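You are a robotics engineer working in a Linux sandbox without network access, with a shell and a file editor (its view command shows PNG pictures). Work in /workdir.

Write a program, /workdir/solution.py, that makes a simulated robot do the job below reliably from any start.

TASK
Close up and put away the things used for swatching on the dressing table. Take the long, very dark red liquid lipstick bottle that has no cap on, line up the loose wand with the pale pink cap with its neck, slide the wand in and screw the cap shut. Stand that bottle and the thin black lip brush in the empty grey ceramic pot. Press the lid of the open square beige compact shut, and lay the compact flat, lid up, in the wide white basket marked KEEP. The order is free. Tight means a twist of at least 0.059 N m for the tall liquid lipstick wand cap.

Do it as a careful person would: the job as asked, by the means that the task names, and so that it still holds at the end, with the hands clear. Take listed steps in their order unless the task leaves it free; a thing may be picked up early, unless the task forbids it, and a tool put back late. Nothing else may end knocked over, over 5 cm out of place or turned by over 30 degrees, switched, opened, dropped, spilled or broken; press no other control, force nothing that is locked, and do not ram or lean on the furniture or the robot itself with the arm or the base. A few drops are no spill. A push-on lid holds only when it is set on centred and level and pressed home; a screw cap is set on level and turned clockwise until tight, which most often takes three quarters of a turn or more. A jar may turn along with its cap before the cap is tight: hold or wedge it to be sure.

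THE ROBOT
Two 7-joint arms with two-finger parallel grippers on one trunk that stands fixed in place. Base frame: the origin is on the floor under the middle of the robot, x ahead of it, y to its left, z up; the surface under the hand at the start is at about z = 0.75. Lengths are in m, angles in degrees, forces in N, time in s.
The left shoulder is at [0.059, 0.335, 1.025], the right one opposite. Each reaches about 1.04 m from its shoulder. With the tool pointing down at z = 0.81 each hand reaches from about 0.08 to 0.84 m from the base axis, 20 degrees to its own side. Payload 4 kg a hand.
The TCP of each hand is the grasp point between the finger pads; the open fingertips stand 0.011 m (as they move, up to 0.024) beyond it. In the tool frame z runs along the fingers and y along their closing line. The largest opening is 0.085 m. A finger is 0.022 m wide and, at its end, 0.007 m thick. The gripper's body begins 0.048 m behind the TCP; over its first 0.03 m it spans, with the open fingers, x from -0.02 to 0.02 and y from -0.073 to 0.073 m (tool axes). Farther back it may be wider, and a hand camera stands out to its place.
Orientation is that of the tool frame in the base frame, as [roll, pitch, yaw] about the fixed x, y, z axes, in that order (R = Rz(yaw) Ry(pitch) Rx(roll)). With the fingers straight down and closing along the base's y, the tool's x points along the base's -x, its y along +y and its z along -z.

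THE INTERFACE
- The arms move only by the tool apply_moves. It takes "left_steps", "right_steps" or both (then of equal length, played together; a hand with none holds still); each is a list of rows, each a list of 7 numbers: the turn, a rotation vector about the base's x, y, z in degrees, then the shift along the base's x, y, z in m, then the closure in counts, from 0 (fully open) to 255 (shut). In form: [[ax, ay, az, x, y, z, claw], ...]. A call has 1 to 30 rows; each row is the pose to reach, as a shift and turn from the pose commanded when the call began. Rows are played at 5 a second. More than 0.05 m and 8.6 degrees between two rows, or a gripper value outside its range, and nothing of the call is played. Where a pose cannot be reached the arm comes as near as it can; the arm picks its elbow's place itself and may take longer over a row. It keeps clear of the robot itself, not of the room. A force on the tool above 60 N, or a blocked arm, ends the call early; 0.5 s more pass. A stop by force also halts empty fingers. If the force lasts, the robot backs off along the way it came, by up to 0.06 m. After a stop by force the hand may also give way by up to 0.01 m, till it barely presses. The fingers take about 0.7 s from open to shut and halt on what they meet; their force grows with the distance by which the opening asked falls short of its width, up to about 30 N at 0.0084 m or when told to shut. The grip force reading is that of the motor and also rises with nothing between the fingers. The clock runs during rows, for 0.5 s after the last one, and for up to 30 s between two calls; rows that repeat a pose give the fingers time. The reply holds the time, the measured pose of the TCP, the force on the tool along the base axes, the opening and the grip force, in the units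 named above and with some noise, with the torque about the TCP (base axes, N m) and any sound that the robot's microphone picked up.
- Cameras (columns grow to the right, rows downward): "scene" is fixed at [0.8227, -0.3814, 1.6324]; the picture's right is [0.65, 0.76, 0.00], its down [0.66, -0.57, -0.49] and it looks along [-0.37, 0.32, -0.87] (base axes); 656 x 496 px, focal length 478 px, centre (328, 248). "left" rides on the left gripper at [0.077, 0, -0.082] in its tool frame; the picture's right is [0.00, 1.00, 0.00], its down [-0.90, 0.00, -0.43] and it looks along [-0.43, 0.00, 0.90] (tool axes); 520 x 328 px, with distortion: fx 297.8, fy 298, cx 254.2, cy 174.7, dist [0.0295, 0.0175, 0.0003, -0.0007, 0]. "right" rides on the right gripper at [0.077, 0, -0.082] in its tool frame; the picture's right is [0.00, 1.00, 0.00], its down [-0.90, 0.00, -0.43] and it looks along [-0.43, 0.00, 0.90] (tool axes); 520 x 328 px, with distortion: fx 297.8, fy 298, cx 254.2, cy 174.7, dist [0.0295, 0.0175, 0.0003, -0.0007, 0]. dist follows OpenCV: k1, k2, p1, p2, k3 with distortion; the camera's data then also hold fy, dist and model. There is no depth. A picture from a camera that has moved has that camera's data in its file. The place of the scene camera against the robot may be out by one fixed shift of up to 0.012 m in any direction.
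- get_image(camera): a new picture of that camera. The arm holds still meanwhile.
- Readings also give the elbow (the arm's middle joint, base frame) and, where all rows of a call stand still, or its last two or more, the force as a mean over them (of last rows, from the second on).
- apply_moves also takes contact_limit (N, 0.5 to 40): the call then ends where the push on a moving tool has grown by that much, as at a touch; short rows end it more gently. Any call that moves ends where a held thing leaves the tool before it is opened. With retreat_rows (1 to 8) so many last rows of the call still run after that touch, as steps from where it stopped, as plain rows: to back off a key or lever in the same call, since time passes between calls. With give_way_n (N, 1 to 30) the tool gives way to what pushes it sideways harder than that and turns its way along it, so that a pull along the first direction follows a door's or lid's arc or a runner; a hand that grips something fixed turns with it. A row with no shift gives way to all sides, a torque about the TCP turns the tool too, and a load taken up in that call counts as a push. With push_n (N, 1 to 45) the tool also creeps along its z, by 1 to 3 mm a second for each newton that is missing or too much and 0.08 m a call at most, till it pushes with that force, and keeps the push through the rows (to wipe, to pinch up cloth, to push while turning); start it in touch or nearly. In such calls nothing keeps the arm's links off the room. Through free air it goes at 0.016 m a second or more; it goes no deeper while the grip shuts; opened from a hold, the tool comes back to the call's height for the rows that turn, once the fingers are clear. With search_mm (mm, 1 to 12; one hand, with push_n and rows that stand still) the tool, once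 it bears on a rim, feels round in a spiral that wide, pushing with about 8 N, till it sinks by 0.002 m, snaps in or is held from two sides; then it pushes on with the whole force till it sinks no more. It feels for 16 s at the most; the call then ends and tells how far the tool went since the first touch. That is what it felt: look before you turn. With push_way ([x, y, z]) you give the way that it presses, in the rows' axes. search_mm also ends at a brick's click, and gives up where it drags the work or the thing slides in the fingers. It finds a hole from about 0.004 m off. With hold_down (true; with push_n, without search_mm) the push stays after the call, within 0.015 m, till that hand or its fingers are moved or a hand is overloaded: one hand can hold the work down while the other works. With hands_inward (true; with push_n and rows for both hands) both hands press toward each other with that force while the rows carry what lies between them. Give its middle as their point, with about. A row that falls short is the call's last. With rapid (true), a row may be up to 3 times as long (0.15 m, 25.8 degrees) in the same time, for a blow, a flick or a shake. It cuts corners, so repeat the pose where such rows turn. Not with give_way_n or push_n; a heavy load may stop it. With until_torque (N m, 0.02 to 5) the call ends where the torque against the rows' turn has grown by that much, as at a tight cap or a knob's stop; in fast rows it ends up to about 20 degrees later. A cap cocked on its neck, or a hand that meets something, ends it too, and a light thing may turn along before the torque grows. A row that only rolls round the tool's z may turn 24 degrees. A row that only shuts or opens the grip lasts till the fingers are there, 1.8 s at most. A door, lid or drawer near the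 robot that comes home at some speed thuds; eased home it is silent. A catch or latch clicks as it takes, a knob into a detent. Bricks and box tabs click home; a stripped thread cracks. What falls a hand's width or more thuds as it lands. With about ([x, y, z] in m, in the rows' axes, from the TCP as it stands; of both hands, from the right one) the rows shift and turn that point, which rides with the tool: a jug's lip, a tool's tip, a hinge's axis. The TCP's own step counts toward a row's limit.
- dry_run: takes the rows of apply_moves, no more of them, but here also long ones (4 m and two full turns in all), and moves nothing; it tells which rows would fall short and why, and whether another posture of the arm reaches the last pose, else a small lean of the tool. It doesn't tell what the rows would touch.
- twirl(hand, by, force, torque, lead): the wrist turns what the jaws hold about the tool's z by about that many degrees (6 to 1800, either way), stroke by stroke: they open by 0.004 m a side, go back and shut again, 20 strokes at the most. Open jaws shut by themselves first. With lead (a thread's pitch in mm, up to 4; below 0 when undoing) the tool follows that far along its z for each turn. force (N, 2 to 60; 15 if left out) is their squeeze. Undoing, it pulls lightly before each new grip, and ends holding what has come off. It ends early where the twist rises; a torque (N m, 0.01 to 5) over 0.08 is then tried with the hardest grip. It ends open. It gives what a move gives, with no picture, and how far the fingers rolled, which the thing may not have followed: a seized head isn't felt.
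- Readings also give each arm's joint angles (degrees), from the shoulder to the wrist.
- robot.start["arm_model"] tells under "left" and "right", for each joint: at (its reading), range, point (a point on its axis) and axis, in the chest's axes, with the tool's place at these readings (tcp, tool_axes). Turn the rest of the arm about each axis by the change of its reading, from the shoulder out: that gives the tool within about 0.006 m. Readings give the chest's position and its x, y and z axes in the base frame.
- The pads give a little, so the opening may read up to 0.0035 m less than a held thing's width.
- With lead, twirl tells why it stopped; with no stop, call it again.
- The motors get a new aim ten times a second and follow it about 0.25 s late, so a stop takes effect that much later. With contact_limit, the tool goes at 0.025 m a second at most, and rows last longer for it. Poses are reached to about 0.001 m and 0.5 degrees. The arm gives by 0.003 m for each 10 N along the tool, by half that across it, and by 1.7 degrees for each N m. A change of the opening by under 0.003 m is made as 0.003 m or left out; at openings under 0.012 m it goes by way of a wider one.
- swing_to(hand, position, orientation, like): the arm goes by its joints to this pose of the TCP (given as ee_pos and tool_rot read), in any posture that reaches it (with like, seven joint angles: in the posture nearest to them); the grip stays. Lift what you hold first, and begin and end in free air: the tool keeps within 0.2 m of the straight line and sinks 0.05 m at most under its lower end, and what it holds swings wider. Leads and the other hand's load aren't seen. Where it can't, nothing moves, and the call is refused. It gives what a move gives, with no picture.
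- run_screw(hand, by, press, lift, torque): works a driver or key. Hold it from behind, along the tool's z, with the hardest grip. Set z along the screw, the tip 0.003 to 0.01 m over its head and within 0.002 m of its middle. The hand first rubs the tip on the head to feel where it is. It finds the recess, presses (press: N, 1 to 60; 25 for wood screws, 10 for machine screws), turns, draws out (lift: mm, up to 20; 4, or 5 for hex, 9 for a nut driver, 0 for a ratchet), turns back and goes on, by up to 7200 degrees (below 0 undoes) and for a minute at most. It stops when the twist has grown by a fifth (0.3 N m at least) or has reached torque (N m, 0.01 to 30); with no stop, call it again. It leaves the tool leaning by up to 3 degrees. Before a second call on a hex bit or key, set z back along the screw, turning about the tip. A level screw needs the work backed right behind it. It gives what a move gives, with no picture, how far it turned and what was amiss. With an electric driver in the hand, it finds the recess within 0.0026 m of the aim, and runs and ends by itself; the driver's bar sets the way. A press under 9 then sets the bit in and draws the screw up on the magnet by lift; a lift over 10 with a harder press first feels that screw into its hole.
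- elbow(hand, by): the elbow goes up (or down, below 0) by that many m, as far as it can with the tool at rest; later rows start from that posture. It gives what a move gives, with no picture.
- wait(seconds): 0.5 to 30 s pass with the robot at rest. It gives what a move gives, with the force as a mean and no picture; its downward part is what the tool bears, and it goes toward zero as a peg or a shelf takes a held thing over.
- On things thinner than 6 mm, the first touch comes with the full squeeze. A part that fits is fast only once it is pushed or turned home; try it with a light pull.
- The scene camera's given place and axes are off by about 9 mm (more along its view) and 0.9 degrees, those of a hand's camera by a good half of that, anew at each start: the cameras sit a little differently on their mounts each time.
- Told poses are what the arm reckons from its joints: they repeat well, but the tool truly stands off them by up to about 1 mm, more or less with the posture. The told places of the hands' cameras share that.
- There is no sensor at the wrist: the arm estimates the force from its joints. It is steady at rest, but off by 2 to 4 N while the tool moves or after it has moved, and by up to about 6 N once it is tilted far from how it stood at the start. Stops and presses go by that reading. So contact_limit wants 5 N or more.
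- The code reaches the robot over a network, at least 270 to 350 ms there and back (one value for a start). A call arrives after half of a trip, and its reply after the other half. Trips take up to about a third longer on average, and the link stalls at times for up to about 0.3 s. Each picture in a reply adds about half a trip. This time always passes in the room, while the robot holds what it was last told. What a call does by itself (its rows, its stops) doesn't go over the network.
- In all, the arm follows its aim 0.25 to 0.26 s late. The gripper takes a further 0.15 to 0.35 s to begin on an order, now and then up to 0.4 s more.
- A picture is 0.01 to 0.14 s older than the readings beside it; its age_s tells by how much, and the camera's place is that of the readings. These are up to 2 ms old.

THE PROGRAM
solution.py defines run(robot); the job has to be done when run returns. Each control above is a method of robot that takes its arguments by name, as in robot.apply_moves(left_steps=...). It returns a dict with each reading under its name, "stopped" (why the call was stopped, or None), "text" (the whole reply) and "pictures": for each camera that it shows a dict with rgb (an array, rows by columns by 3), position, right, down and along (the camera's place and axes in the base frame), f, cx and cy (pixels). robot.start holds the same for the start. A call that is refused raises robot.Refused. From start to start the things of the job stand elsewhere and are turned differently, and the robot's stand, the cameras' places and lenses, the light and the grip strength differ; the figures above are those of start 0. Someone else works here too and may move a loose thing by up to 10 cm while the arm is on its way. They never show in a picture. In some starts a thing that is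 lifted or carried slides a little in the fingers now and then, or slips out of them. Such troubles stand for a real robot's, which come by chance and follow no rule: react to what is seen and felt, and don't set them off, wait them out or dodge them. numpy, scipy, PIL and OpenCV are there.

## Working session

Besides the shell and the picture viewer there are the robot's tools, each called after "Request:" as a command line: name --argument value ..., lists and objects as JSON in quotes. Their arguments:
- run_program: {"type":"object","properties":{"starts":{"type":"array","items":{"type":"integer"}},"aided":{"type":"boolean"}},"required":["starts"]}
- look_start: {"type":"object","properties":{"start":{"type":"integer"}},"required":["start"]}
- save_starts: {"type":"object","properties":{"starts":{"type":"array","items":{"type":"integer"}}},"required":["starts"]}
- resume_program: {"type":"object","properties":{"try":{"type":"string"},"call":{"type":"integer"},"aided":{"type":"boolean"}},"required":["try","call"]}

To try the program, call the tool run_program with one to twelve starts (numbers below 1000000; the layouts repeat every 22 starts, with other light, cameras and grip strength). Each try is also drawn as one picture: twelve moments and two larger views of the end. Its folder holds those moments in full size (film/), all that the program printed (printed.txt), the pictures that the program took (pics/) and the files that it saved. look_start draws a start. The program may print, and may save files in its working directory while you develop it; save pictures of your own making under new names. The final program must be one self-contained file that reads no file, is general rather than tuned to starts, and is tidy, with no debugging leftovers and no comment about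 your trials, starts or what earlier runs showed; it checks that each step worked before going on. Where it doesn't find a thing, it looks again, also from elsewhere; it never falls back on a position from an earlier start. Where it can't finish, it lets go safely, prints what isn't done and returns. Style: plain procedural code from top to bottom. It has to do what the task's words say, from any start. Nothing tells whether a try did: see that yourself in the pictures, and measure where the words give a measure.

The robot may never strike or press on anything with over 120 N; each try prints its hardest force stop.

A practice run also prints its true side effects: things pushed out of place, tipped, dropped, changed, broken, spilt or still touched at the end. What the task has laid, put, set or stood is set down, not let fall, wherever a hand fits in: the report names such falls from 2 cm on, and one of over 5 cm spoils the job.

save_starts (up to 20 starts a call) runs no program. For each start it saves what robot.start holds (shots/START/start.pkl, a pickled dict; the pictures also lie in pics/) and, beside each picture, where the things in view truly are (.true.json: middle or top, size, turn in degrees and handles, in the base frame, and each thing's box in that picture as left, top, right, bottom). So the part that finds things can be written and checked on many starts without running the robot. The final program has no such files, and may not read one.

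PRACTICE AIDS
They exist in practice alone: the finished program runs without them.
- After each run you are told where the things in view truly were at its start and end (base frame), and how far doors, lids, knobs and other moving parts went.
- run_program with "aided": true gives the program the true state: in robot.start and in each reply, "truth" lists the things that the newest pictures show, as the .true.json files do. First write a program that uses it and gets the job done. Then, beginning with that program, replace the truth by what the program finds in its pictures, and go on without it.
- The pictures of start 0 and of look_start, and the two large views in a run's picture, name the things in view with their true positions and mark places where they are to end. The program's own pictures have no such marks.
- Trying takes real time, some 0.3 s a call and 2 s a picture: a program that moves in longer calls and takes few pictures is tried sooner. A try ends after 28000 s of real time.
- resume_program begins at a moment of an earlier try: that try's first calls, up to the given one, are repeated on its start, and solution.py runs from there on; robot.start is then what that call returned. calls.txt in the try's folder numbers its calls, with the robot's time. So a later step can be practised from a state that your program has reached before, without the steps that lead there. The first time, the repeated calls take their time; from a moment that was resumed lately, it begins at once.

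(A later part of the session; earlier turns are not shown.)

Request:
run_program --starts '[198,199,200,201,202,203,204,205,206,207,208]'

```text
start 198: the program ran to its end; ended at 497 s after 227 calls; force stops 0; side effects: none; picture: runs/034_start198/film.png
truly, at the start (base frame, m): lip brush middle [0.403, -0.23, 0.753], turned -90.0 degrees; brush pot top [0.732, -0.295, 0.754], turned 94.0 degrees; tall liquid lipstick middle [0.434, 0.1, 0.758], turned -90.0 degrees; blush compact lid middle [0.584, 0.016, 0.793], turned to 80.0 degrees (shut 0.0, open 135.0); blush compact middle [0.553, 0.01, 0.754], turned -78.0 degrees; keep basket top [0.698, 0.1, 0.752], turned -90.0 degrees; tall liquid lipstick wand cap middle [0.485, 0.24, 0.758], turned -90.0 degrees; brush pot middle [0.732, -0.295, 0.792], turned 94.0 degrees; cooler door middle [0.787, -0.365, 0.88], turned to 0.0 degrees (shut 0.0, open 115.0); keep basket middle [0.698, 0.1, 0.778], turned -90.0 degrees; round liquid lipstick middle [0.646, 0.399, 0.758], turned -139.0 degrees
truly, at the end (base frame, m): lip brush middle [0.718, -0.281, 0.82], turned 87.0 degrees; brush pot top [0.732, -0.293, 0.754], turned 96.0 degrees; tall liquid lipstick middle [0.729, -0.287, 0.8], turned 77.0 degrees; blush compact lid middle [0.68, 0.142, 0.764], turned to -0.0 degrees (shut 0.0, open 135.0); blush compact middle [0.68, 0.142, 0.757], turned -90.0 degrees; keep basket top [0.698, 0.1, 0.752], turned -90.0 degrees; round liquid lipstick middle [0.646, 0.399, 0.758], turned -139.0 degrees; lipstick carton middle [0.659, 0.498, 0.792], turned -86.0 degrees; round liquid lipstick wand cap middle [0.66, 0.382, 0.758], turned -139.0 degrees; lipstick carton middle [0.686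, 0.5, 0.792], turned -86.0 degrees; tall liquid lipstick wand cap middle [0.73, -0.287, 0.813], turned -20.0 degrees; cooler door middle [0.787, -0.365, 0.88], turned to 0.0 degrees (shut 0.0, open 115.0); brush pot middle [0.732, -0.293, 0.792], turned 96.0 degrees; lip stain basket middle [0.665, 0.6, 0.778], turned -86.0 degrees; swatch tile middle [0.785, 0.293, 0.753], turned 0.0 degrees
truly, parts that move: blush compact lid turns from 0 (shut) to 135 (open) degrees: 80 at the start, -0 to 80 on the way, -0 at the end; cooler door turns from 0 (shut) to 115 (open) degrees: 0 at the start, 0 to 0 on the way, 0 at the end; lipstick carton flap turns from 0 (shut) to 170 (open) degrees: -0 at the start, -0 to -0 on the way, -0 at the end; lipstick twist barrel turns from 0 (shut) to 360 (open) degrees: -0 at the start, -0 to -0 on the way, -0 at the end; lipstick carton flap turns from 0 (shut) to 170 (open) degrees: -0 at the start, -0 to -0 on the way, -0 at the end; lipstick twist barrel turns from 0 (shut) to 360 (open) degrees: -0 at the start, -0 to -0 on the way, -0 at the end; parcel scale tare button slides from 0 (shut) to 2 (open) mm: -0 at the start, -0 to -0 on the way, -0 at the end; right unit top drawer slides from 0 (shut) to 400 (open) mm: 0 at the start, 0 to 0 on the way, 0 at the end
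Done.

start 199: the program ran to its end; ended at 544 s after 245 calls; force stops 0; side effects: none; picture: runs/034_start199/film.png
truly, at the start (base frame, m): lip brush middle [0.353, -0.23, 0.753], turned -90.0 degrees; brush pot top [0.682, -0.093, 0.754], turned 76.0 degrees; tall liquid lipstick middle [0.384, 0.1, 0.758], turned -90.0 degrees; blush compact lid middle [0.345, -0.006, 0.793], turned to 80.0 degrees (shut 0.0, open 135.0); blush compact middle [0.362, 0.02, 0.754], turned 147.0 degrees; keep basket top [0.588, 0.097, 0.752], turned -6.0 degrees; tall liquid lipstick wand cap middle [0.435, 0.24, 0.758], turned -90.0 degrees; lipstick carton flap middle [0.609, 0.498, 0.832], turned to -0.0 degrees (shut 0.0, open 170.0); round liquid lipstick middle [0.596, 0.399, 0.758], turned -139.0 degrees; round liquid lipstick wand cap middle [0.61, 0.382, 0.758], turned -139.0 degrees; keep basket middle [0.588, 0.097, 0.778], turned -6.0 degrees; lipstick carton flap middle [0.636, 0.5, 0.832], turned to -0.0 degrees (shut 0.0, open 170.0); clear-topped lipstick cap middle [0.6, 0.52, 0.803], turned -86.0 degrees; lipstick carton middle [0.609, 0.498, 0.792], turned -86.0 degrees; lipstick twist barrel middle [0.6, 0.52, 0.8], turned to -0.0 degrees (shut 0.0, open 360.0); brush pot middle [0.682, -0.093, 0.792], turned 76.0 degrees
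truly, at the end (base frame, m): lip brush middle [0.666, -0.095, 0.818], turned 88.0 degrees; brush pot top [0.681, -0.093, 0.754], turned 75.0 degrees; tall liquid lipstick middle [0.674, -0.085, 0.8], turned 86.0 degrees; blush compact lid middle [0.586, 0.094, 0.764], turned to -0.0 degrees (shut 0.0, open 135.0); blush compact middle [0.586, 0.094, 0.757], turned 175.0 degrees; keep basket top [0.589, 0.097, 0.752], turned -6.0 degrees; lipstick carton flap middle [0.609, 0.498, 0.832], turned to -0.0 degrees (shut 0.0, open 170.0); round liquid lipstick middle [0.596, 0.399, 0.758], turned -139.0 degrees; lipstick carton flap middle [0.636, 0.5, 0.832], turned to -0.0 degrees (shut 0.0, open 170.0); clear-topped lipstick cap middle [0.6, 0.52, 0.803], turned -86.0 degrees; lipstick carton middle [0.609, 0.498, 0.792], turned -86.0 degrees; clear-topped lipstick cap middle [0.599, 0.539, 0.803], turned -86.0 degrees; round liquid lipstick wand cap middle [0.61, 0.382, 0.758], turned -139.0 degrees; lipstick carton middle [0.636, 0.5, 0.792], turned -86.0 degrees; lip stain basket middle [0.615, 0.6, 0.778], turned -86.0 degrees; give away basket middle [0.43, 0.7, 0.778], turned -90.0 degrees
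truly, parts that move: blush compact lid turns from 0 (shut) to 135 (open) degrees: 80 at the start, -0 to 80 on the way, -0 at the end; lipstick carton flap turns from 0 (shut) to 170 (open) degrees: -0 at the start, -0 to -0 on the way, -0 at the end; lipstick carton flap turns from 0 (shut) to 170 (open) degrees: -0 at the start, -0 to -0 on the way, -0 at the end; lipstick twist barrel turns from 0 (shut) to 360 (open) degrees: -0 at the start, -0 to -0 on the way, -0 at the end; lipstick twist barrel turns from 0 (shut) to 360 (open) degrees: -0 at the start, -0 to -0 on the way, -0 at the end; lipstick twist barrel turns from 0 (shut) to 360 (open) degrees: -0 at the start, -0 to -0 on the way, -0 at the end; cooler door turns from 0 (shut) to 115 (open) degrees: 0 at the start, 0 to 0 on the way, 0 at the end; parcel scale tare button slides from 0 (shut) to 2 (open) mm: -0 at the start, -0 to -0 on the way, -0 at the end
Done.

start 200: the program ran to its end; ended at 569 s after 251 calls; force stops 0; side effects: none; picture: runs/034_start200/film.png
truly, at the start (base frame, m): lip brush middle [0.453, -0.23, 0.753], turned -90.0 degrees; brush pot top [0.77, -0.283, 0.754], turned -164.0 degrees; tall liquid lipstick middle [0.484, 0.1, 0.758], turned -90.0 degrees; blush compact lid middle [0.565, -0.023, 0.793], turned to 80.0 degrees (shut 0.0, open 135.0); blush compact middle [0.566, -0.054, 0.754], turned 2.0 degrees; keep basket top [0.748, 0.1, 0.752], turned -90.0 degrees; tall liquid lipstick wand cap middle [0.535, 0.24, 0.758], turned -90.0 degrees; brush pot middle [0.77, -0.283, 0.792], turned -164.0 degrees; cooler door middle [0.837, -0.365, 0.88], turned to 0.0 degrees (shut 0.0, open 115.0)
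truly, at the end (base frame, m): lip brush middle [0.754, -0.283, 0.818], turned 73.0 degrees; tall liquid lipstick middle [0.767, -0.277, 0.8], turned 143.0 degrees; blush compact lid middle [0.767, 0.141, 0.764], turned to -0.0 degrees (shut 0.0, open 135.0); blush compact middle [0.767, 0.141, 0.757], turned -1.0 degrees; keep basket top [0.749, 0.1, 0.752], turned -90.0 degrees; lipstick carton flap middle [0.709, 0.498, 0.832], turned to -0.0 degrees (shut 0.0, open 170.0); round liquid lipstick middle [0.696, 0.399, 0.758], turned -139.0 degrees; clear-topped lipstick cap middle [0.7, 0.52, 0.803], turned -86.0 degrees; lipstick carton middle [0.709, 0.498, 0.792], turned -86.0 degrees; lipstick carton flap middle [0.736, 0.5, 0.832], turned to -0.0 degrees (shut 0.0, open 170.0); round liquid lipstick wand cap middle [0.71, 0.382, 0.758], turned -139.0 degrees; clear-topped lipstick cap middle [0.72, 0.541, 0.803], turned -90.0 degrees; tall liquid lipstick wand cap middle [0.767, -0.277, 0.813], turned -66.0 degrees; lipstick carton middle [0.736, 0.5, 0.792], turned -86.0 degrees; give away basket middle [0.53, 0.7, 0.778], turned -90.0 degrees; brush pot middle [0.77, -0.283, 0.792], turned -164.0 degrees
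truly, parts that move: blush compact lid turns from 0 (shut) to 135 (open) degrees: 80 at the start, -0 to 80 on the way, -0 at the end; cooler door turns from 0 (shut) to 115 (open) degrees: 0 at the start, 0 to 0 on the way, 0 at the end; lipstick carton flap turns from 0 (shut) to 170 (open) degrees: -0 at the start, -0 to -0 on the way, -0 at the end; lipstick carton flap turns from 0 (shut) to 170 (open) degrees: -0 at the start, -0 to -0 on the way, -0 at the end; lipstick twist barrel turns from 0 (shut) to 360 (open) degrees: -0 at the start, -0 to -0 on the way, -0 at the end; lipstick twist barrel turns from 0 (shut) to 360 (open) degrees: -0 at the start, -0 to -0 on the way, -0 at the end; parcel scale tare button slides from 0 (shut) to 2 (open) mm: -0 at the start, -0 to -0 on the way, -0 at the end; lipstick carton flap turns from 0 (shut) to 170 (open) degrees: -0 at the start, -0 to -0 on the way, -0 at the end
Done.

start 201: the program ran to its end; ended at 530 s after 239 calls; force stops 0; side effects: none; picture: runs/034_start201/film.png
truly, at the start (base frame, m): lip brush middle [0.403, -0.28, 0.753], turned -90.0 degrees; brush pot top [0.618, -0.145, 0.754], turned 164.0 degrees; tall liquid lipstick middle [0.434, 0.05, 0.758], turned -90.0 degrees; blush compact lid middle [0.452, -0.03, 0.793], turned to 80.0 degrees (shut 0.0, open 135.0); blush compact middle [0.441, -0.059, 0.754], turned -20.0 degrees; keep basket top [0.658, 0.045, 0.752], turned 85.0 degrees; tall liquid lipstick wand cap middle [0.485, 0.19, 0.758], turned -90.0 degrees; keep basket middle [0.658, 0.045, 0.778], turned 85.0 degrees; brush pot middle [0.618, -0.145, 0.792], turned 164.0 degrees; round liquid lipstick wand cap middle [0.66, 0.332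, 0.758], turned -139.0 degrees; round liquid lipstick middle [0.646, 0.349, 0.758], turned -139.0 degrees; swatch tile middle [0.785, 0.243, 0.753], turned 0.0 degrees; cooler door middle [0.787, -0.415, 0.88], turned to 0.0 degrees (shut 0.0, open 115.0); lipstick carton middle [0.659, 0.448, 0.792], turned -86.0 degrees; lipstick carton middle [0.686, 0.45, 0.792], turned -86.0 degrees; parcel scale tare button middle [0.829, -0.13, 0.769], slid to -0.0 (shut 0.0, open 0.002)
truly, at the end (base frame, m): lip brush middle [0.604, -0.147, 0.817], turned 111.0 degrees; brush pot top [0.617, -0.143, 0.754], turned 162.0 degrees; tall liquid lipstick middle [0.616, -0.134, 0.8], turned 132.0 degrees; blush compact middle [0.644, 0.089, 0.757], turned 85.0 degrees; keep basket top [0.658, 0.045, 0.752], turned 85.0 degrees; clear-topped lipstick cap middle [0.646, 0.511, 0.803], turned -86.0 degrees; tall liquid lipstick wand cap middle [0.616, -0.134, 0.813], turned -21.0 degrees; give away basket middle [0.48, 0.65, 0.778], turned -90.0 degrees; square lip stain wand cap middle [0.642, 0.596, 0.786], turned -176.0 degrees; brush pot middle [0.617, -0.143, 0.792], turned 162.0 degrees; lip stain basket middle [0.665, 0.55, 0.778], turned -86.0 degrees; cooler door middle [0.787, -0.415, 0.88], turned to 0.0 degrees (shut 0.0, open 115.0); right unit top drawer middle [0.605, -0.34, 0.612], slid to 0.0 (shut 0.0, open 0.4)
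truly, parts that move: blush compact lid turns from 0 (shut) to 135 (open) degrees: 80 at the start, -0 to 80 on the way, -0 at the end; cooler door turns from 0 (shut) to 115 (open) degrees: 0 at the start, 0 to 0 on the way, 0 at the end; parcel scale tare button slides from 0 (shut) to 2 (open) mm: -0 at the start, -0 to -0 on the way, -0 at the end; right unit top drawer slides from 0 (shut) to 400 (open) mm: 0 at the start, 0 to 0 on the way, 0 at the end; make-up remover spray trigger turns from 0 (shut) to 20 (open) degrees: -0 at the start, -0 to -0 on the way, -0 at the end; lipstick carton flap turns from 0 (shut) to 170 (open) degrees: -0 at the start, -0 to -0 on the way, -0 at the end; lipstick carton flap turns from 0 (shut) to 170 (open) degrees: -0 at the start, -0 to -0 on the way, -0 at the end; lipstick carton flap turns from 0 (shut) to 170 (open) degrees: -0 at the start, -0 to -0 on the way, -0 at the end
Done.

start 202: the program ran to its end; ended at 628 s after 291 calls; force stops 0; side effects: none; picture: runs/034_start202/film.png
truly, at the start (base frame, m): lip brush middle [0.453, -0.18, 0.753], turned -90.0 degrees; brush pot top [0.798, -0.109, 0.754], turned 162.0 degrees; tall liquid lipstick middle [0.484, 0.15, 0.758], turned -90.0 degrees; blush compact lid middle [0.507, -0.034, 0.793], turned to 80.0 degrees (shut 0.0, open 135.0); blush compact middle [0.502, -0.065, 0.754], turned -9.0 degrees; keep basket top [0.695, 0.093, 0.752], turned -98.0 degrees; tall liquid lipstick wand cap middle [0.535, 0.29, 0.758], turned -90.0 degrees; brush pot middle [0.798, -0.109, 0.792], turned 162.0 degrees; cooler door middle [0.837, -0.315, 0.88], turned to 0.0 degrees (shut 0.0, open 115.0); keep basket middle [0.695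, 0.093, 0.778], turned -98.0 degrees; right unit top drawer middle [0.655, -0.24, 0.612], slid to 0.0 (shut 0.0, open 0.4)
truly, at the end (base frame, m): lip brush middle [0.782, -0.111, 0.818], turned 74.0 degrees; tall liquid lipstick middle [0.792, -0.104, 0.8], turned 95.0 degrees; blush compact lid middle [0.693, 0.095, 0.764], turned to -0.0 degrees (shut 0.0, open 135.0); blush compact middle [0.693, 0.095, 0.757], turned 83.0 degrees; keep basket top [0.695, 0.093, 0.752], turned -98.0 degrees; round liquid lipstick middle [0.696, 0.449, 0.758], turned -139.0 degrees; round liquid lipstick wand cap middle [0.71, 0.432, 0.758], turned -139.0 degrees; cooler door middle [0.837, -0.315, 0.88], turned to 0.0 degrees (shut 0.0, open 115.0)
truly, parts that move: blush compact lid turns from 0 (shut) to 135 (open) degrees: 80 at the start, -0 to 80 on the way, -0 at the end; cooler door turns from 0 (shut) to 115 (open) degrees: 0 at the start, 0 to 0 on the way, 0 at the end; right unit top drawer slides from 0 (shut) to 400 (open) mm: 0 at the start, 0 to 0 on the way, 0 at the end; lipstick carton flap turns from 0 (shut) to 170 (open) degrees: -0 at the start, -0 to -0 on the way, -0 at the end; lipstick carton flap turns from 0 (shut) to 170 (open) degrees: -0 at the start, -0 to -0 on the way, -0 at the end; parcel scale tare button slides from 0 (shut) to 2 (open) mm: -0 at the start, -0 to -0 on the way, -0 at the end
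Done.

start 203: the program ran to its end; ended at 480 s after 213 calls; force stops 0; side effects: none; picture: runs/034_start203/film.png
truly, at the start (base frame, m): lip brush middle [0.453, -0.28, 0.753], turned -90.0 degrees; brush pot top [0.788, -0.206, 0.754], turned -114.0 degrees; tall liquid lipstick middle [0.484, 0.05, 0.758], turned -90.0 degrees; blush compact lid middle [0.579, -0.229, 0.793], turned to 80.0 degrees (shut 0.0, open 135.0); blush compact middle [0.595, -0.202, 0.754], turned 149.0 degrees; keep basket top [0.695, -0.024, 0.752], turned -12.0 degrees; tall liquid lipstick wand cap middle [0.535, 0.19, 0.758], turned -90.0 degrees; keep basket middle [0.695, -0.024, 0.778], turned -12.0 degrees; round liquid lipstick wand cap middle [0.71, 0.332, 0.758], turned -139.0 degrees; round liquid lipstick middle [0.696, 0.349, 0.758], turned -139.0 degrees; lipstick carton flap middle [0.709, 0.448, 0.832], turned to -0.0 degrees (shut 0.0, open 170.0); swatch tile middle [0.835, 0.243, 0.753], turned 0.0 degrees; lipstick carton flap middle [0.736, 0.45, 0.832], turned to -0.0 degrees (shut 0.0, open 170.0); lipstick carton middle [0.709, 0.448, 0.792], turned -86.0 degrees; clear-topped lipstick cap middle [0.7, 0.47, 0.803], turned -86.0 degrees; lipstick carton middle [0.736, 0.45, 0.792], turned -86.0 degrees
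truly, at the end (base frame, m): lip brush middle [0.802, -0.205, 0.817], turned 57.0 degrees; tall liquid lipstick middle [0.785, -0.2, 0.8], turned 85.0 degrees; blush compact lid middle [0.695, -0.021, 0.764], turned to -0.0 degrees (shut 0.0, open 135.0); blush compact middle [0.695, -0.021, 0.757], turned 78.0 degrees; keep basket top [0.696, -0.024, 0.752], turned -12.0 degrees; lipstick carton flap middle [0.709, 0.448, 0.832], turned to -0.0 degrees (shut 0.0, open 170.0); clear-topped lipstick cap middle [0.7, 0.47, 0.803], turned -86.0 degrees; clear-topped lipstick cap middle [0.699, 0.489, 0.803], turned -86.0 degrees; clear-topped lipstick cap middle [0.696, 0.511, 0.803], turned -86.0 degrees; lipstick carton middle [0.709, 0.448, 0.792], turned -86.0 degrees; lipstick carton flap middle [0.736, 0.45, 0.832], turned to -0.0 degrees (shut 0.0, open 170.0); round liquid lipstick middle [0.696, 0.349, 0.758], turned -139.0 degrees; give away basket middle [0.53, 0.65, 0.778], turned -90.0 degrees; clear-topped lipstick cap middle [0.72, 0.491, 0.803], turned -90.0 degrees; clear-topped lipstick cap middle [0.718, 0.509, 0.803], turned -91.0 degrees; lipstick carton middle [0.736, 0.45, 0.792], turned -86.0 degrees
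truly, parts that move: blush compact lid turns from 0 (shut) to 135 (open) degrees: 80 at the start, -0 to 80 on the way, -0 at the end; lipstick carton flap turns from 0 (shut) to 170 (open) degrees: -0 at the start, -0 to -0 on the way, -0 at the end; lipstick carton flap turns from 0 (shut) to 170 (open) degrees: -0 at the start, -0 to -0 on the way, -0 at the end; cooler door turns from 0 (shut) to 115 (open) degrees: 0 at the start, 0 to 0 on the way, 0 at the end; parcel scale tare button slides from 0 (shut) to 2 (open) mm: -0 at the start, -0 to -0 on the way, -0 at the end; lipstick carton flap turns from 0 (shut) to 170 (open) degrees: -0 at the start, -0 to -0 on the way, -0 at the end
Done.

start 204: the program ran to its end; ended at 489 s after 213 calls; force stops 0; side effects: none; picture: runs/034_start204/film.png
truly, at the start (base frame, m): lip brush middle [0.453, -0.28, 0.753], turned -90.0 degrees; brush pot top [0.737, -0.309, 0.754], turned 148.0 degrees; tall liquid lipstick middle [0.484, 0.05, 0.758], turned -90.0 degrees; blush compact lid middle [0.507, -0.126, 0.793], turned to 80.0 degrees (shut 0.0, open 135.0); blush compact middle [0.478, -0.115, 0.754], turned -111.0 degrees; keep basket top [0.663, 0.018, 0.752], turned 83.0 degrees; tall liquid lipstick wand cap middle [0.535, 0.19, 0.758], turned -90.0 degrees; brush pot middle [0.737, -0.309, 0.792], turned 148.0 degrees; keep basket middle [0.663, 0.018, 0.778], turned 83.0 degrees; cooler door middle [0.837, -0.415, 0.88], turned to 0.0 degrees (shut 0.0, open 115.0); round liquid lipstick middle [0.696, 0.349, 0.758], turned -139.0 degrees; round liquid lipstick wand cap middle [0.71, 0.332, 0.758], turned -139.0 degrees; lipstick carton flap middle [0.709, 0.448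, 0.832], turned to -0.0 degrees (shut 0.0, open 170.0); lipstick carton flap middle [0.736, 0.45, 0.832], turned to -0.0 degrees (shut 0.0, open 170.0); lipstick carton middle [0.709, 0.448, 0.792], turned -86.0 degrees; clear-topped lipstick cap middle [0.7, 0.47, 0.803], turned -86.0 degrees
truly, at the end (base frame, m): lip brush middle [0.721, -0.308, 0.818], turned 59.0 degrees; brush pot top [0.737, -0.309, 0.754], turned 147.0 degrees; tall liquid lipstick middle [0.733, -0.299, 0.8], turned 74.0 degrees; blush compact lid middle [0.643, 0.063, 0.764], turned to -0.0 degrees (shut 0.0, open 135.0); blush compact middle [0.643, 0.063, 0.757], turned -6.0 degrees; keep basket top [0.664, 0.018, 0.752], turned 83.0 degrees; tall liquid lipstick wand cap middle [0.733, -0.299, 0.813], turned -21.0 degrees; lipstick carton middle [0.709, 0.448, 0.792], turned -86.0 degrees; round liquid lipstick middle [0.696, 0.349, 0.758], turned -139.0 degrees; give away basket middle [0.53, 0.65, 0.778], turned -90.0 degrees; brush pot middle [0.737, -0.309, 0.792], turned 147.0 degrees; round liquid lipstick wand cap middle [0.71, 0.332, 0.758], turned -139.0 degrees; lip stain basket middle [0.715, 0.55, 0.778], turned -86.0 degrees; cooler door middle [0.837, -0.415, 0.88], turned to 0.0 degrees (shut 0.0, open 115.0)
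truly, parts that move: blush compact lid turns from 0 (shut) to 135 (open) degrees: 80 at the start, -0 to 80 on the way, -0 at the end; cooler door turns from 0 (shut) to 115 (open) degrees: 0 at the start, 0 to 0 on the way, 0 at the end; lipstick carton flap turns from 0 (shut) to 170 (open) degrees: -0 at the start, -0 to -0 on the way, -0 at the end; lipstick carton flap turns from 0 (shut) to 170 (open) degrees: -0 at the start, -0 to -0 on the way, -0 at the end; lipstick carton flap turns from 0 (shut) to 170 (open) degrees: -0 at the start, -0 to -0 on the way, -0 at the end; lipstick twist barrel turns from 0 (shut) to 360 (open) degrees: -0 at the start, -0 to -0 on the way, -0 at the end; lipstick twist barrel turns from 0 (shut) to 360 (open) degrees: -0 at the start, -0 to -0 on the way, -0 at the end; parcel scale tare button slides from 0 (shut) to 2 (open) mm: -0 at the start, -0 to -0 on the way, -0 at the end
Done.

start 205: the program ran to its end; ended at 501 s after 227 calls; force stops 0; side effects: none; picture: runs/034_start205/film.png
truly, at the start (base frame, m): lip brush middle [0.453, -0.23, 0.753], turned -90.0 degrees; brush pot top [0.698, -0.107, 0.754], turned 155.0 degrees; tall liquid lipstick middle [0.484, 0.1, 0.758], turned -90.0 degrees; blush compact lid middle [0.538, -0.011, 0.793], turned to 80.0 degrees (shut 0.0, open 135.0); blush compact middle [0.528, -0.04, 0.754], turned -20.0 degrees; keep basket top [0.748, 0.1, 0.752], turned -90.0 degrees; tall liquid lipstick wand cap middle [0.535, 0.24, 0.758], turned -90.0 degrees; brush pot middle [0.698, -0.107, 0.792], turned 155.0 degrees; keep basket middle [0.748, 0.1, 0.778], turned -90.0 degrees; round liquid lipstick wand cap middle [0.71, 0.382,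 0.758], turned -139.0 degrees; round liquid lipstick middle [0.696, 0.399, 0.758], turned -139.0 degrees; cooler door middle [0.837, -0.365, 0.88], turned to 0.0 degrees (shut 0.0, open 115.0); lipstick carton flap middle [0.709, 0.498, 0.832], turned to -0.0 degrees (shut 0.0, open 170.0); lipstick carton flap middle [0.736, 0.5, 0.832], turned to -0.0 degrees (shut 0.0, open 170.0); lipstick carton middle [0.709, 0.498, 0.792], turned -86.0 degrees; clear-topped lipstick cap middle [0.7, 0.52, 0.803], turned -86.0 degrees
truly, at the end (base frame, m): lip brush middle [0.682, -0.109, 0.818], turned 114.0 degrees; tall liquid lipstick middle [0.692, -0.101, 0.8], turned 81.0 degrees; blush compact lid middle [0.768, 0.141, 0.764], turned to -0.0 degrees (shut 0.0, open 135.0); blush compact middle [0.768, 0.141, 0.757], turned 0.0 degrees; keep basket top [0.748, 0.1, 0.752], turned -90.0 degrees; lipstick carton flap middle [0.709, 0.498, 0.832], turned to -0.0 degrees (shut 0.0, open 170.0); round liquid lipstick middle [0.696, 0.399, 0.758], turned -139.0 degrees; clear-topped lipstick cap middle [0.7, 0.52, 0.803], turned -86.0 degrees; clear-topped lipstick cap middle [0.699, 0.539, 0.803], turned -86.0 degrees; lipstick carton middle [0.709, 0.498, 0.792], turned -86.0 degrees; lipstick carton flap middle [0.736, 0.5, 0.832], turned to -0.0 degrees (shut 0.0, open 170.0); clear-topped lipstick cap middle [0.696, 0.561, 0.803], turned -86.0 degrees; round liquid lipstick wand cap middle [0.71, 0.382, 0.758], turned -139.0 degrees; lipstick carton middle [0.736, 0.5, 0.792], turned -86.0 degrees; give away basket middle [0.53, 0.7, 0.778], turned -90.0 degrees; tall liquid lipstick wand cap middle [0.692, -0.101, 0.813], turned -27.0 degrees
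truly, parts that move: blush compact lid turns from 0 (shut) to 135 (open) degrees: 80 at the start, -0 to 80 on the way, -0 at the end; cooler door turns from 0 (shut) to 115 (open) degrees: 0 at the start, 0 to 0 on the way, 0 at the end; lipstick carton flap turns from 0 (shut) to 170 (open) degrees: -0 at the start, -0 to -0 on the way, -0 at the end; lipstick carton flap turns from 0 (shut) to 170 (open) degrees: -0 at the start, -0 to -0 on the way, -0 at the end; lipstick twist barrel turns from 0 (shut) to 360 (open) degrees: -0 at the start, -0 to -0 on the way, -0 at the end; lipstick twist barrel turns from 0 (shut) to 360 (open) degrees: -0 at the start, -0 to -0 on the way, -0 at the end; parcel scale tare button slides from 0 (shut) to 2 (open) mm: -0 at the start, -0 to -0 on the way, -0 at the end; lipstick carton flap turns from 0 (shut) to 170 (open) degrees: -0 at the start, -0 to -0 on the way, -0 at the end
Done.

start 206: the program ran to its end; ended at 542 s after 232 calls; force stops 0; side effects: none; picture: runs/034_start206/film.png
truly, at the start (base frame, m): lip brush middle [0.353, -0.18, 0.753], turned -90.0 degrees; brush pot top [0.7, -0.098, 0.754], turned -92.0 degrees; tall liquid lipstick middle [0.384, 0.15, 0.758], turned -90.0 degrees; blush compact lid middle [0.478, -0.177, 0.793], turned to 80.0 degrees (shut 0.0, open 135.0); blush compact middle [0.474, -0.208, 0.754], turned -7.0 degrees; keep basket top [0.601, 0.103, 0.752], turned 112.0 degrees; keep basket middle [0.601, 0.103, 0.778], turned 112.0 degrees; cooler door middle [0.737, -0.315, 0.88], turned to 0.0 degrees (shut 0.0, open 115.0); tall liquid lipstick wand cap middle [0.435, 0.29, 0.758], turned -90.0 degrees; brush pot middle [0.7, -0.098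, 0.792], turned -92.0 degrees; parcel scale tare button middle [0.779, -0.03, 0.769], slid to -0.0 (shut 0.0, open 0.002); desk calendar middle [0.82, -0.155, 0.785], turned -90.0 degrees; cosmetics cooler middle [0.855, -0.315, 0.875], turned -90.0 degrees
truly, at the end (base frame, m): lip brush middle [0.678, -0.104, 0.825], turned 86.0 degrees; brush pot top [0.7, -0.098, 0.754], turned -92.0 degrees; tall liquid lipstick middle [0.695, -0.089, 0.8], turned 87.0 degrees; blush compact lid middle [0.599, 0.105, 0.764], turned to -0.0 degrees (shut 0.0, open 135.0); blush compact middle [0.599, 0.105, 0.757], turned 22.0 degrees; keep basket top [0.601, 0.103, 0.752], turned 112.0 degrees; lipstick carton flap middle [0.609, 0.548, 0.832], turned to -0.0 degrees (shut 0.0, open 170.0); round liquid lipstick middle [0.596, 0.449, 0.758], turned -139.0 degrees; round liquid lipstick wand cap middle [0.61, 0.432, 0.758], turned -139.0 degrees; lipstick carton middle [0.609, 0.548, 0.792], turned -86.0 degrees; cooler door middle [0.737, -0.315, 0.88], turned to 0.0 degrees (shut 0.0, open 115.0); lipstick carton middle [0.636, 0.55, 0.792], turned -86.0 degrees; swatch tile middle [0.735, 0.343, 0.753], turned 0.0 degrees; lip stain basket middle [0.615, 0.65, 0.778], turned -86.0 degrees; keep basket middle [0.601, 0.103, 0.778], turned 112.0 degrees; tall liquid lipstick wand cap middle [0.695, -0.089, 0.813], turned -20.0 degrees
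truly, parts that move: blush compact lid turns from 0 (shut) to 135 (open) degrees: 80 at the start, -0 to 80 on the way, -0 at the end; cooler door turns from 0 (shut) to 115 (open) degrees: 0 at the start, 0 to 0 on the way, 0 at the end; parcel scale tare button slides from 0 (shut) to 2 (open) mm: -0 at the start, -0 to -0 on the way, -0 at the end; lipstick carton flap turns from 0 (shut) to 170 (open) degrees: -0 at the start, -0 to -0 on the way, -0 at the end
Done.

start 207: the program ran to its end; ended at 577 s after 249 calls; force stops 0; side effects: none; picture: runs/034_start207/film.png
truly, at the start (base frame, m): lip brush middle [0.353, -0.23, 0.753], turned -90.0 degrees; brush pot top [0.598, -0.114, 0.754], turned -7.0 degrees; tall liquid lipstick middle [0.384, 0.1, 0.758], turned -90.0 degrees; blush compact lid middle [0.369, -0.034, 0.793], turned to 80.0 degrees (shut 0.0, open 135.0); blush compact middle [0.341, -0.02, 0.754], turned -117.0 degrees; keep basket top [0.648, 0.1, 0.752], turned -90.0 degrees; brush pot middle [0.598, -0.114, 0.792], turned -7.0 degrees; cooler door middle [0.737, -0.365, 0.88], turned to 0.0 degrees (shut 0.0, open 115.0); tall liquid lipstick wand cap middle [0.435, 0.24, 0.758], turned -90.0 degrees; desk calendar middle [0.82, -0.205, 0.785], turned -90.0 degrees; parcel scale tare button middle [0.779, -0.08, 0.769], slid to -0.0 (shut 0.0, open 0.002); right unit top drawer middle [0.555, -0.29, 0.612], slid to 0.0 (shut 0.0, open 0.4); keep basket middle [0.648, 0.1, 0.778], turned -90.0 degrees; round liquid lipstick wand cap middle [0.61, 0.382, 0.758], turned -139.0 degrees; round liquid lipstick middle [0.595, 0.399, 0.758], turned -139.0 degrees; lipstick carton flap middle [0.609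, 0.498, 0.832], turned to -0.0 degrees (shut 0.0, open 170.0)
truly, at the end (base frame, m): lip brush middle [0.576, -0.121, 0.825], turned 93.0 degrees; blush compact lid middle [0.645, 0.101, 0.764], turned to -0.0 degrees (shut 0.0, open 135.0); blush compact middle [0.645, 0.101, 0.757], turned -90.0 degrees; keep basket top [0.648, 0.1, 0.752], turned -90.0 degrees; lipstick carton flap middle [0.609, 0.498, 0.832], turned to -0.0 degrees (shut 0.0, open 170.0); round liquid lipstick middle [0.595, 0.399, 0.758], turned -139.0 degrees; lipstick carton flap middle [0.635, 0.5, 0.832], turned to -0.0 degrees (shut 0.0, open 170.0); clear-topped lipstick cap middle [0.599, 0.52, 0.803], turned -86.0 degrees; lipstick carton middle [0.609, 0.498, 0.792], turned -86.0 degrees; clear-topped lipstick cap middle [0.599, 0.539, 0.803], turned -86.0 degrees; round liquid lipstick wand cap middle [0.61, 0.382, 0.758], turned -139.0 degrees; clear-topped lipstick cap middle [0.596, 0.561, 0.803], turned -86.0 degrees; clear-topped lipstick cap middle [0.62, 0.541, 0.803], turned -90.0 degrees; lipstick carton middle [0.635, 0.5, 0.792], turned -86.0 degrees; clear-topped lipstick cap middle [0.618, 0.559, 0.803], turned -91.0 degrees; clear-topped lipstick cap middle [0.64, 0.544, 0.803], turned -86.0 degrees
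truly, parts that move: blush compact lid turns from 0 (shut) to 135 (open) degrees: 80 at the start, -0 to 80 on the way, -0 at the end; cooler door turns from 0 (shut) to 115 (open) degrees: 0 at the start, 0 to 0 on the way, 0 at the end; parcel scale tare button slides from 0 (shut) to 2 (open) mm: -0 at the start, -0 to -0 on the way, -0 at the end; right unit top drawer slides from 0 (shut) to 400 (open) mm: 0 at the start, 0 to 0 on the way, 0 at the end; lipstick carton flap turns from 0 (shut) to 170 (open) degrees: -0 at the start, -0 to -0 on the way, -0 at the end; lipstick carton flap turns from 0 (shut) to 170 (open) degrees: -0 at the start, -0 to -0 on the way, -0 at the end; lipstick carton flap turns from 0 (shut) to 170 (open) degrees: -0 at the start, -0 to -0 on the way, -0 at the end; lipstick twist barrel turns from 0 (shut) to 360 (open) degrees: -0 at the start, -0 to -0 on the way, -0 at the end
Done.

start 208: the program ran to its end; ended at 533 s after 235 calls; force stops 0; side effects: none; picture: runs/034_start208/film.png
truly, at the start (base frame, m): lip brush middle [0.403, -0.23, 0.753], turned -90.0 degrees; brush pot top [0.689, -0.26, 0.754], turned -101.0 degrees; tall liquid lipstick middle [0.434, 0.1, 0.758], turned -90.0 degrees; blush compact lid middle [0.408, -0.059, 0.793], turned to 80.0 degrees (shut 0.0, open 135.0); blush compact middle [0.388, -0.083, 0.754], turned -39.0 degrees; keep basket top [0.643, 0.119, 0.752], turned -178.0 degrees; brush pot middle [0.689, -0.26, 0.792], turned -101.0 degrees; tall liquid lipstick wand cap middle [0.485, 0.24, 0.758], turned -90.0 degrees; cooler door middle [0.787, -0.365, 0.88], turned to 0.0 degrees (shut 0.0, open 115.0); keep basket middle [0.643, 0.119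, 0.778], turned -178.0 degrees; right unit top drawer middle [0.605, -0.29, 0.612], slid to 0.0 (shut 0.0, open 0.4); parcel scale tare button middle [0.829, -0.08, 0.769], slid to -0.0 (shut 0.0, open 0.002); desk calendar middle [0.87, -0.205, 0.785], turned -90.0 degrees; round liquid lipstick wand cap middle [0.66, 0.382, 0.758], turned -139.0 degrees
truly, at the end (base frame, m): lip brush middle [0.671, -0.257, 0.819], turned 51.0 degrees; brush pot top [0.689, -0.26, 0.754], turned -101.0 degrees; tall liquid lipstick middle [0.682, -0.252, 0.8], turned 74.0 degrees; blush compact lid middle [0.639, 0.119, 0.764], turned to -0.0 degrees (shut 0.0, open 135.0); blush compact middle [0.639, 0.119, 0.757], turned 92.0 degrees; keep basket top [0.643, 0.119, 0.752], turned -178.0 degrees; lipstick carton flap middle [0.659, 0.498, 0.832], turned to -0.0 degrees (shut 0.0, open 170.0); round liquid lipstick middle [0.646, 0.399, 0.758], turned -139.0 degrees; tall liquid lipstick wand cap middle [0.682, -0.252, 0.813], turned -21.0 degrees; lipstick carton flap middle [0.686, 0.5, 0.832], turned to -0.0 degrees (shut 0.0, open 170.0); lipstick carton middle [0.659, 0.498, 0.792], turned -86.0 degrees; clear-topped lipstick cap middle [0.649, 0.539, 0.803], turned -86.0 degrees; clear-topped lipstick cap middle [0.646, 0.561, 0.803], turned -86.0 degrees; round liquid lipstick wand cap middle [0.66, 0.382, 0.758], turned -139.0 degrees; clear-topped lipstick cap middle [0.67, 0.541, 0.803], turned -90.0 degrees; lipstick carton middle [0.686, 0.5, 0.792], turned -86.0 degrees
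truly, parts that move: blush compact lid turns from 0 (shut) to 135 (open) degrees: 80 at the start, -0 to 80 on the way, -0 at the end; cooler door turns from 0 (shut) to 115 (open) degrees: 0 at the start, 0 to 0 on the way, 0 at the end; right unit top drawer slides from 0 (shut) to 400 (open) mm: 0 at the start, 0 to 0 on the way, 0 at the end; parcel scale tare button slides from 0 (shut) to 2 (open) mm: -0 at the start, -0 to -0 on the way, -0 at the end; lipstick carton flap turns from 0 (shut) to 170 (open) degrees: -0 at the start, -0 to -0 on the way, -0 at the end; lipstick twist barrel turns from 0 (shut) to 360 (open) degrees: -0 at the start, -0 to -0 on the way, -0 at the end; lipstick carton flap turns from 0 (shut) to 170 (open) degrees: -0 at the start, -0 to -0 on the way, -0 at the end; lipstick carton flap turns from 0 (shut) to 170 (open) degrees: -0 at the start, -0 to -0 on the way, -0 at the end
Done.
```

```bash
cd /workdir && cat > dev/ends.py <<'E'
import sys,glob,cv2,numpy as np
T=[]
for d in sys.argv[1:]:
    P=sorted(glob.glob(d+'/pics/*.png'))
    for f in P[-2:]:
        im=cv2.imread(f); cv2.putText(im,d[-3:]+' '+f.split('/')[-1][:3],(5,20),0,.6,(0,255,255),2); T.append(im)
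cv2.imwrite('/workdir/dev/m.png',np.vstack([np.hstack(T[i:i+2]) for i in range(0,len(T),2)]))
E
python3 dev/ends.py runs/034_start202 runs/034_start207; md5sum solution.py
```

```text
b1b55e1c027370a722daf28fc8fcd432  solution.py
```

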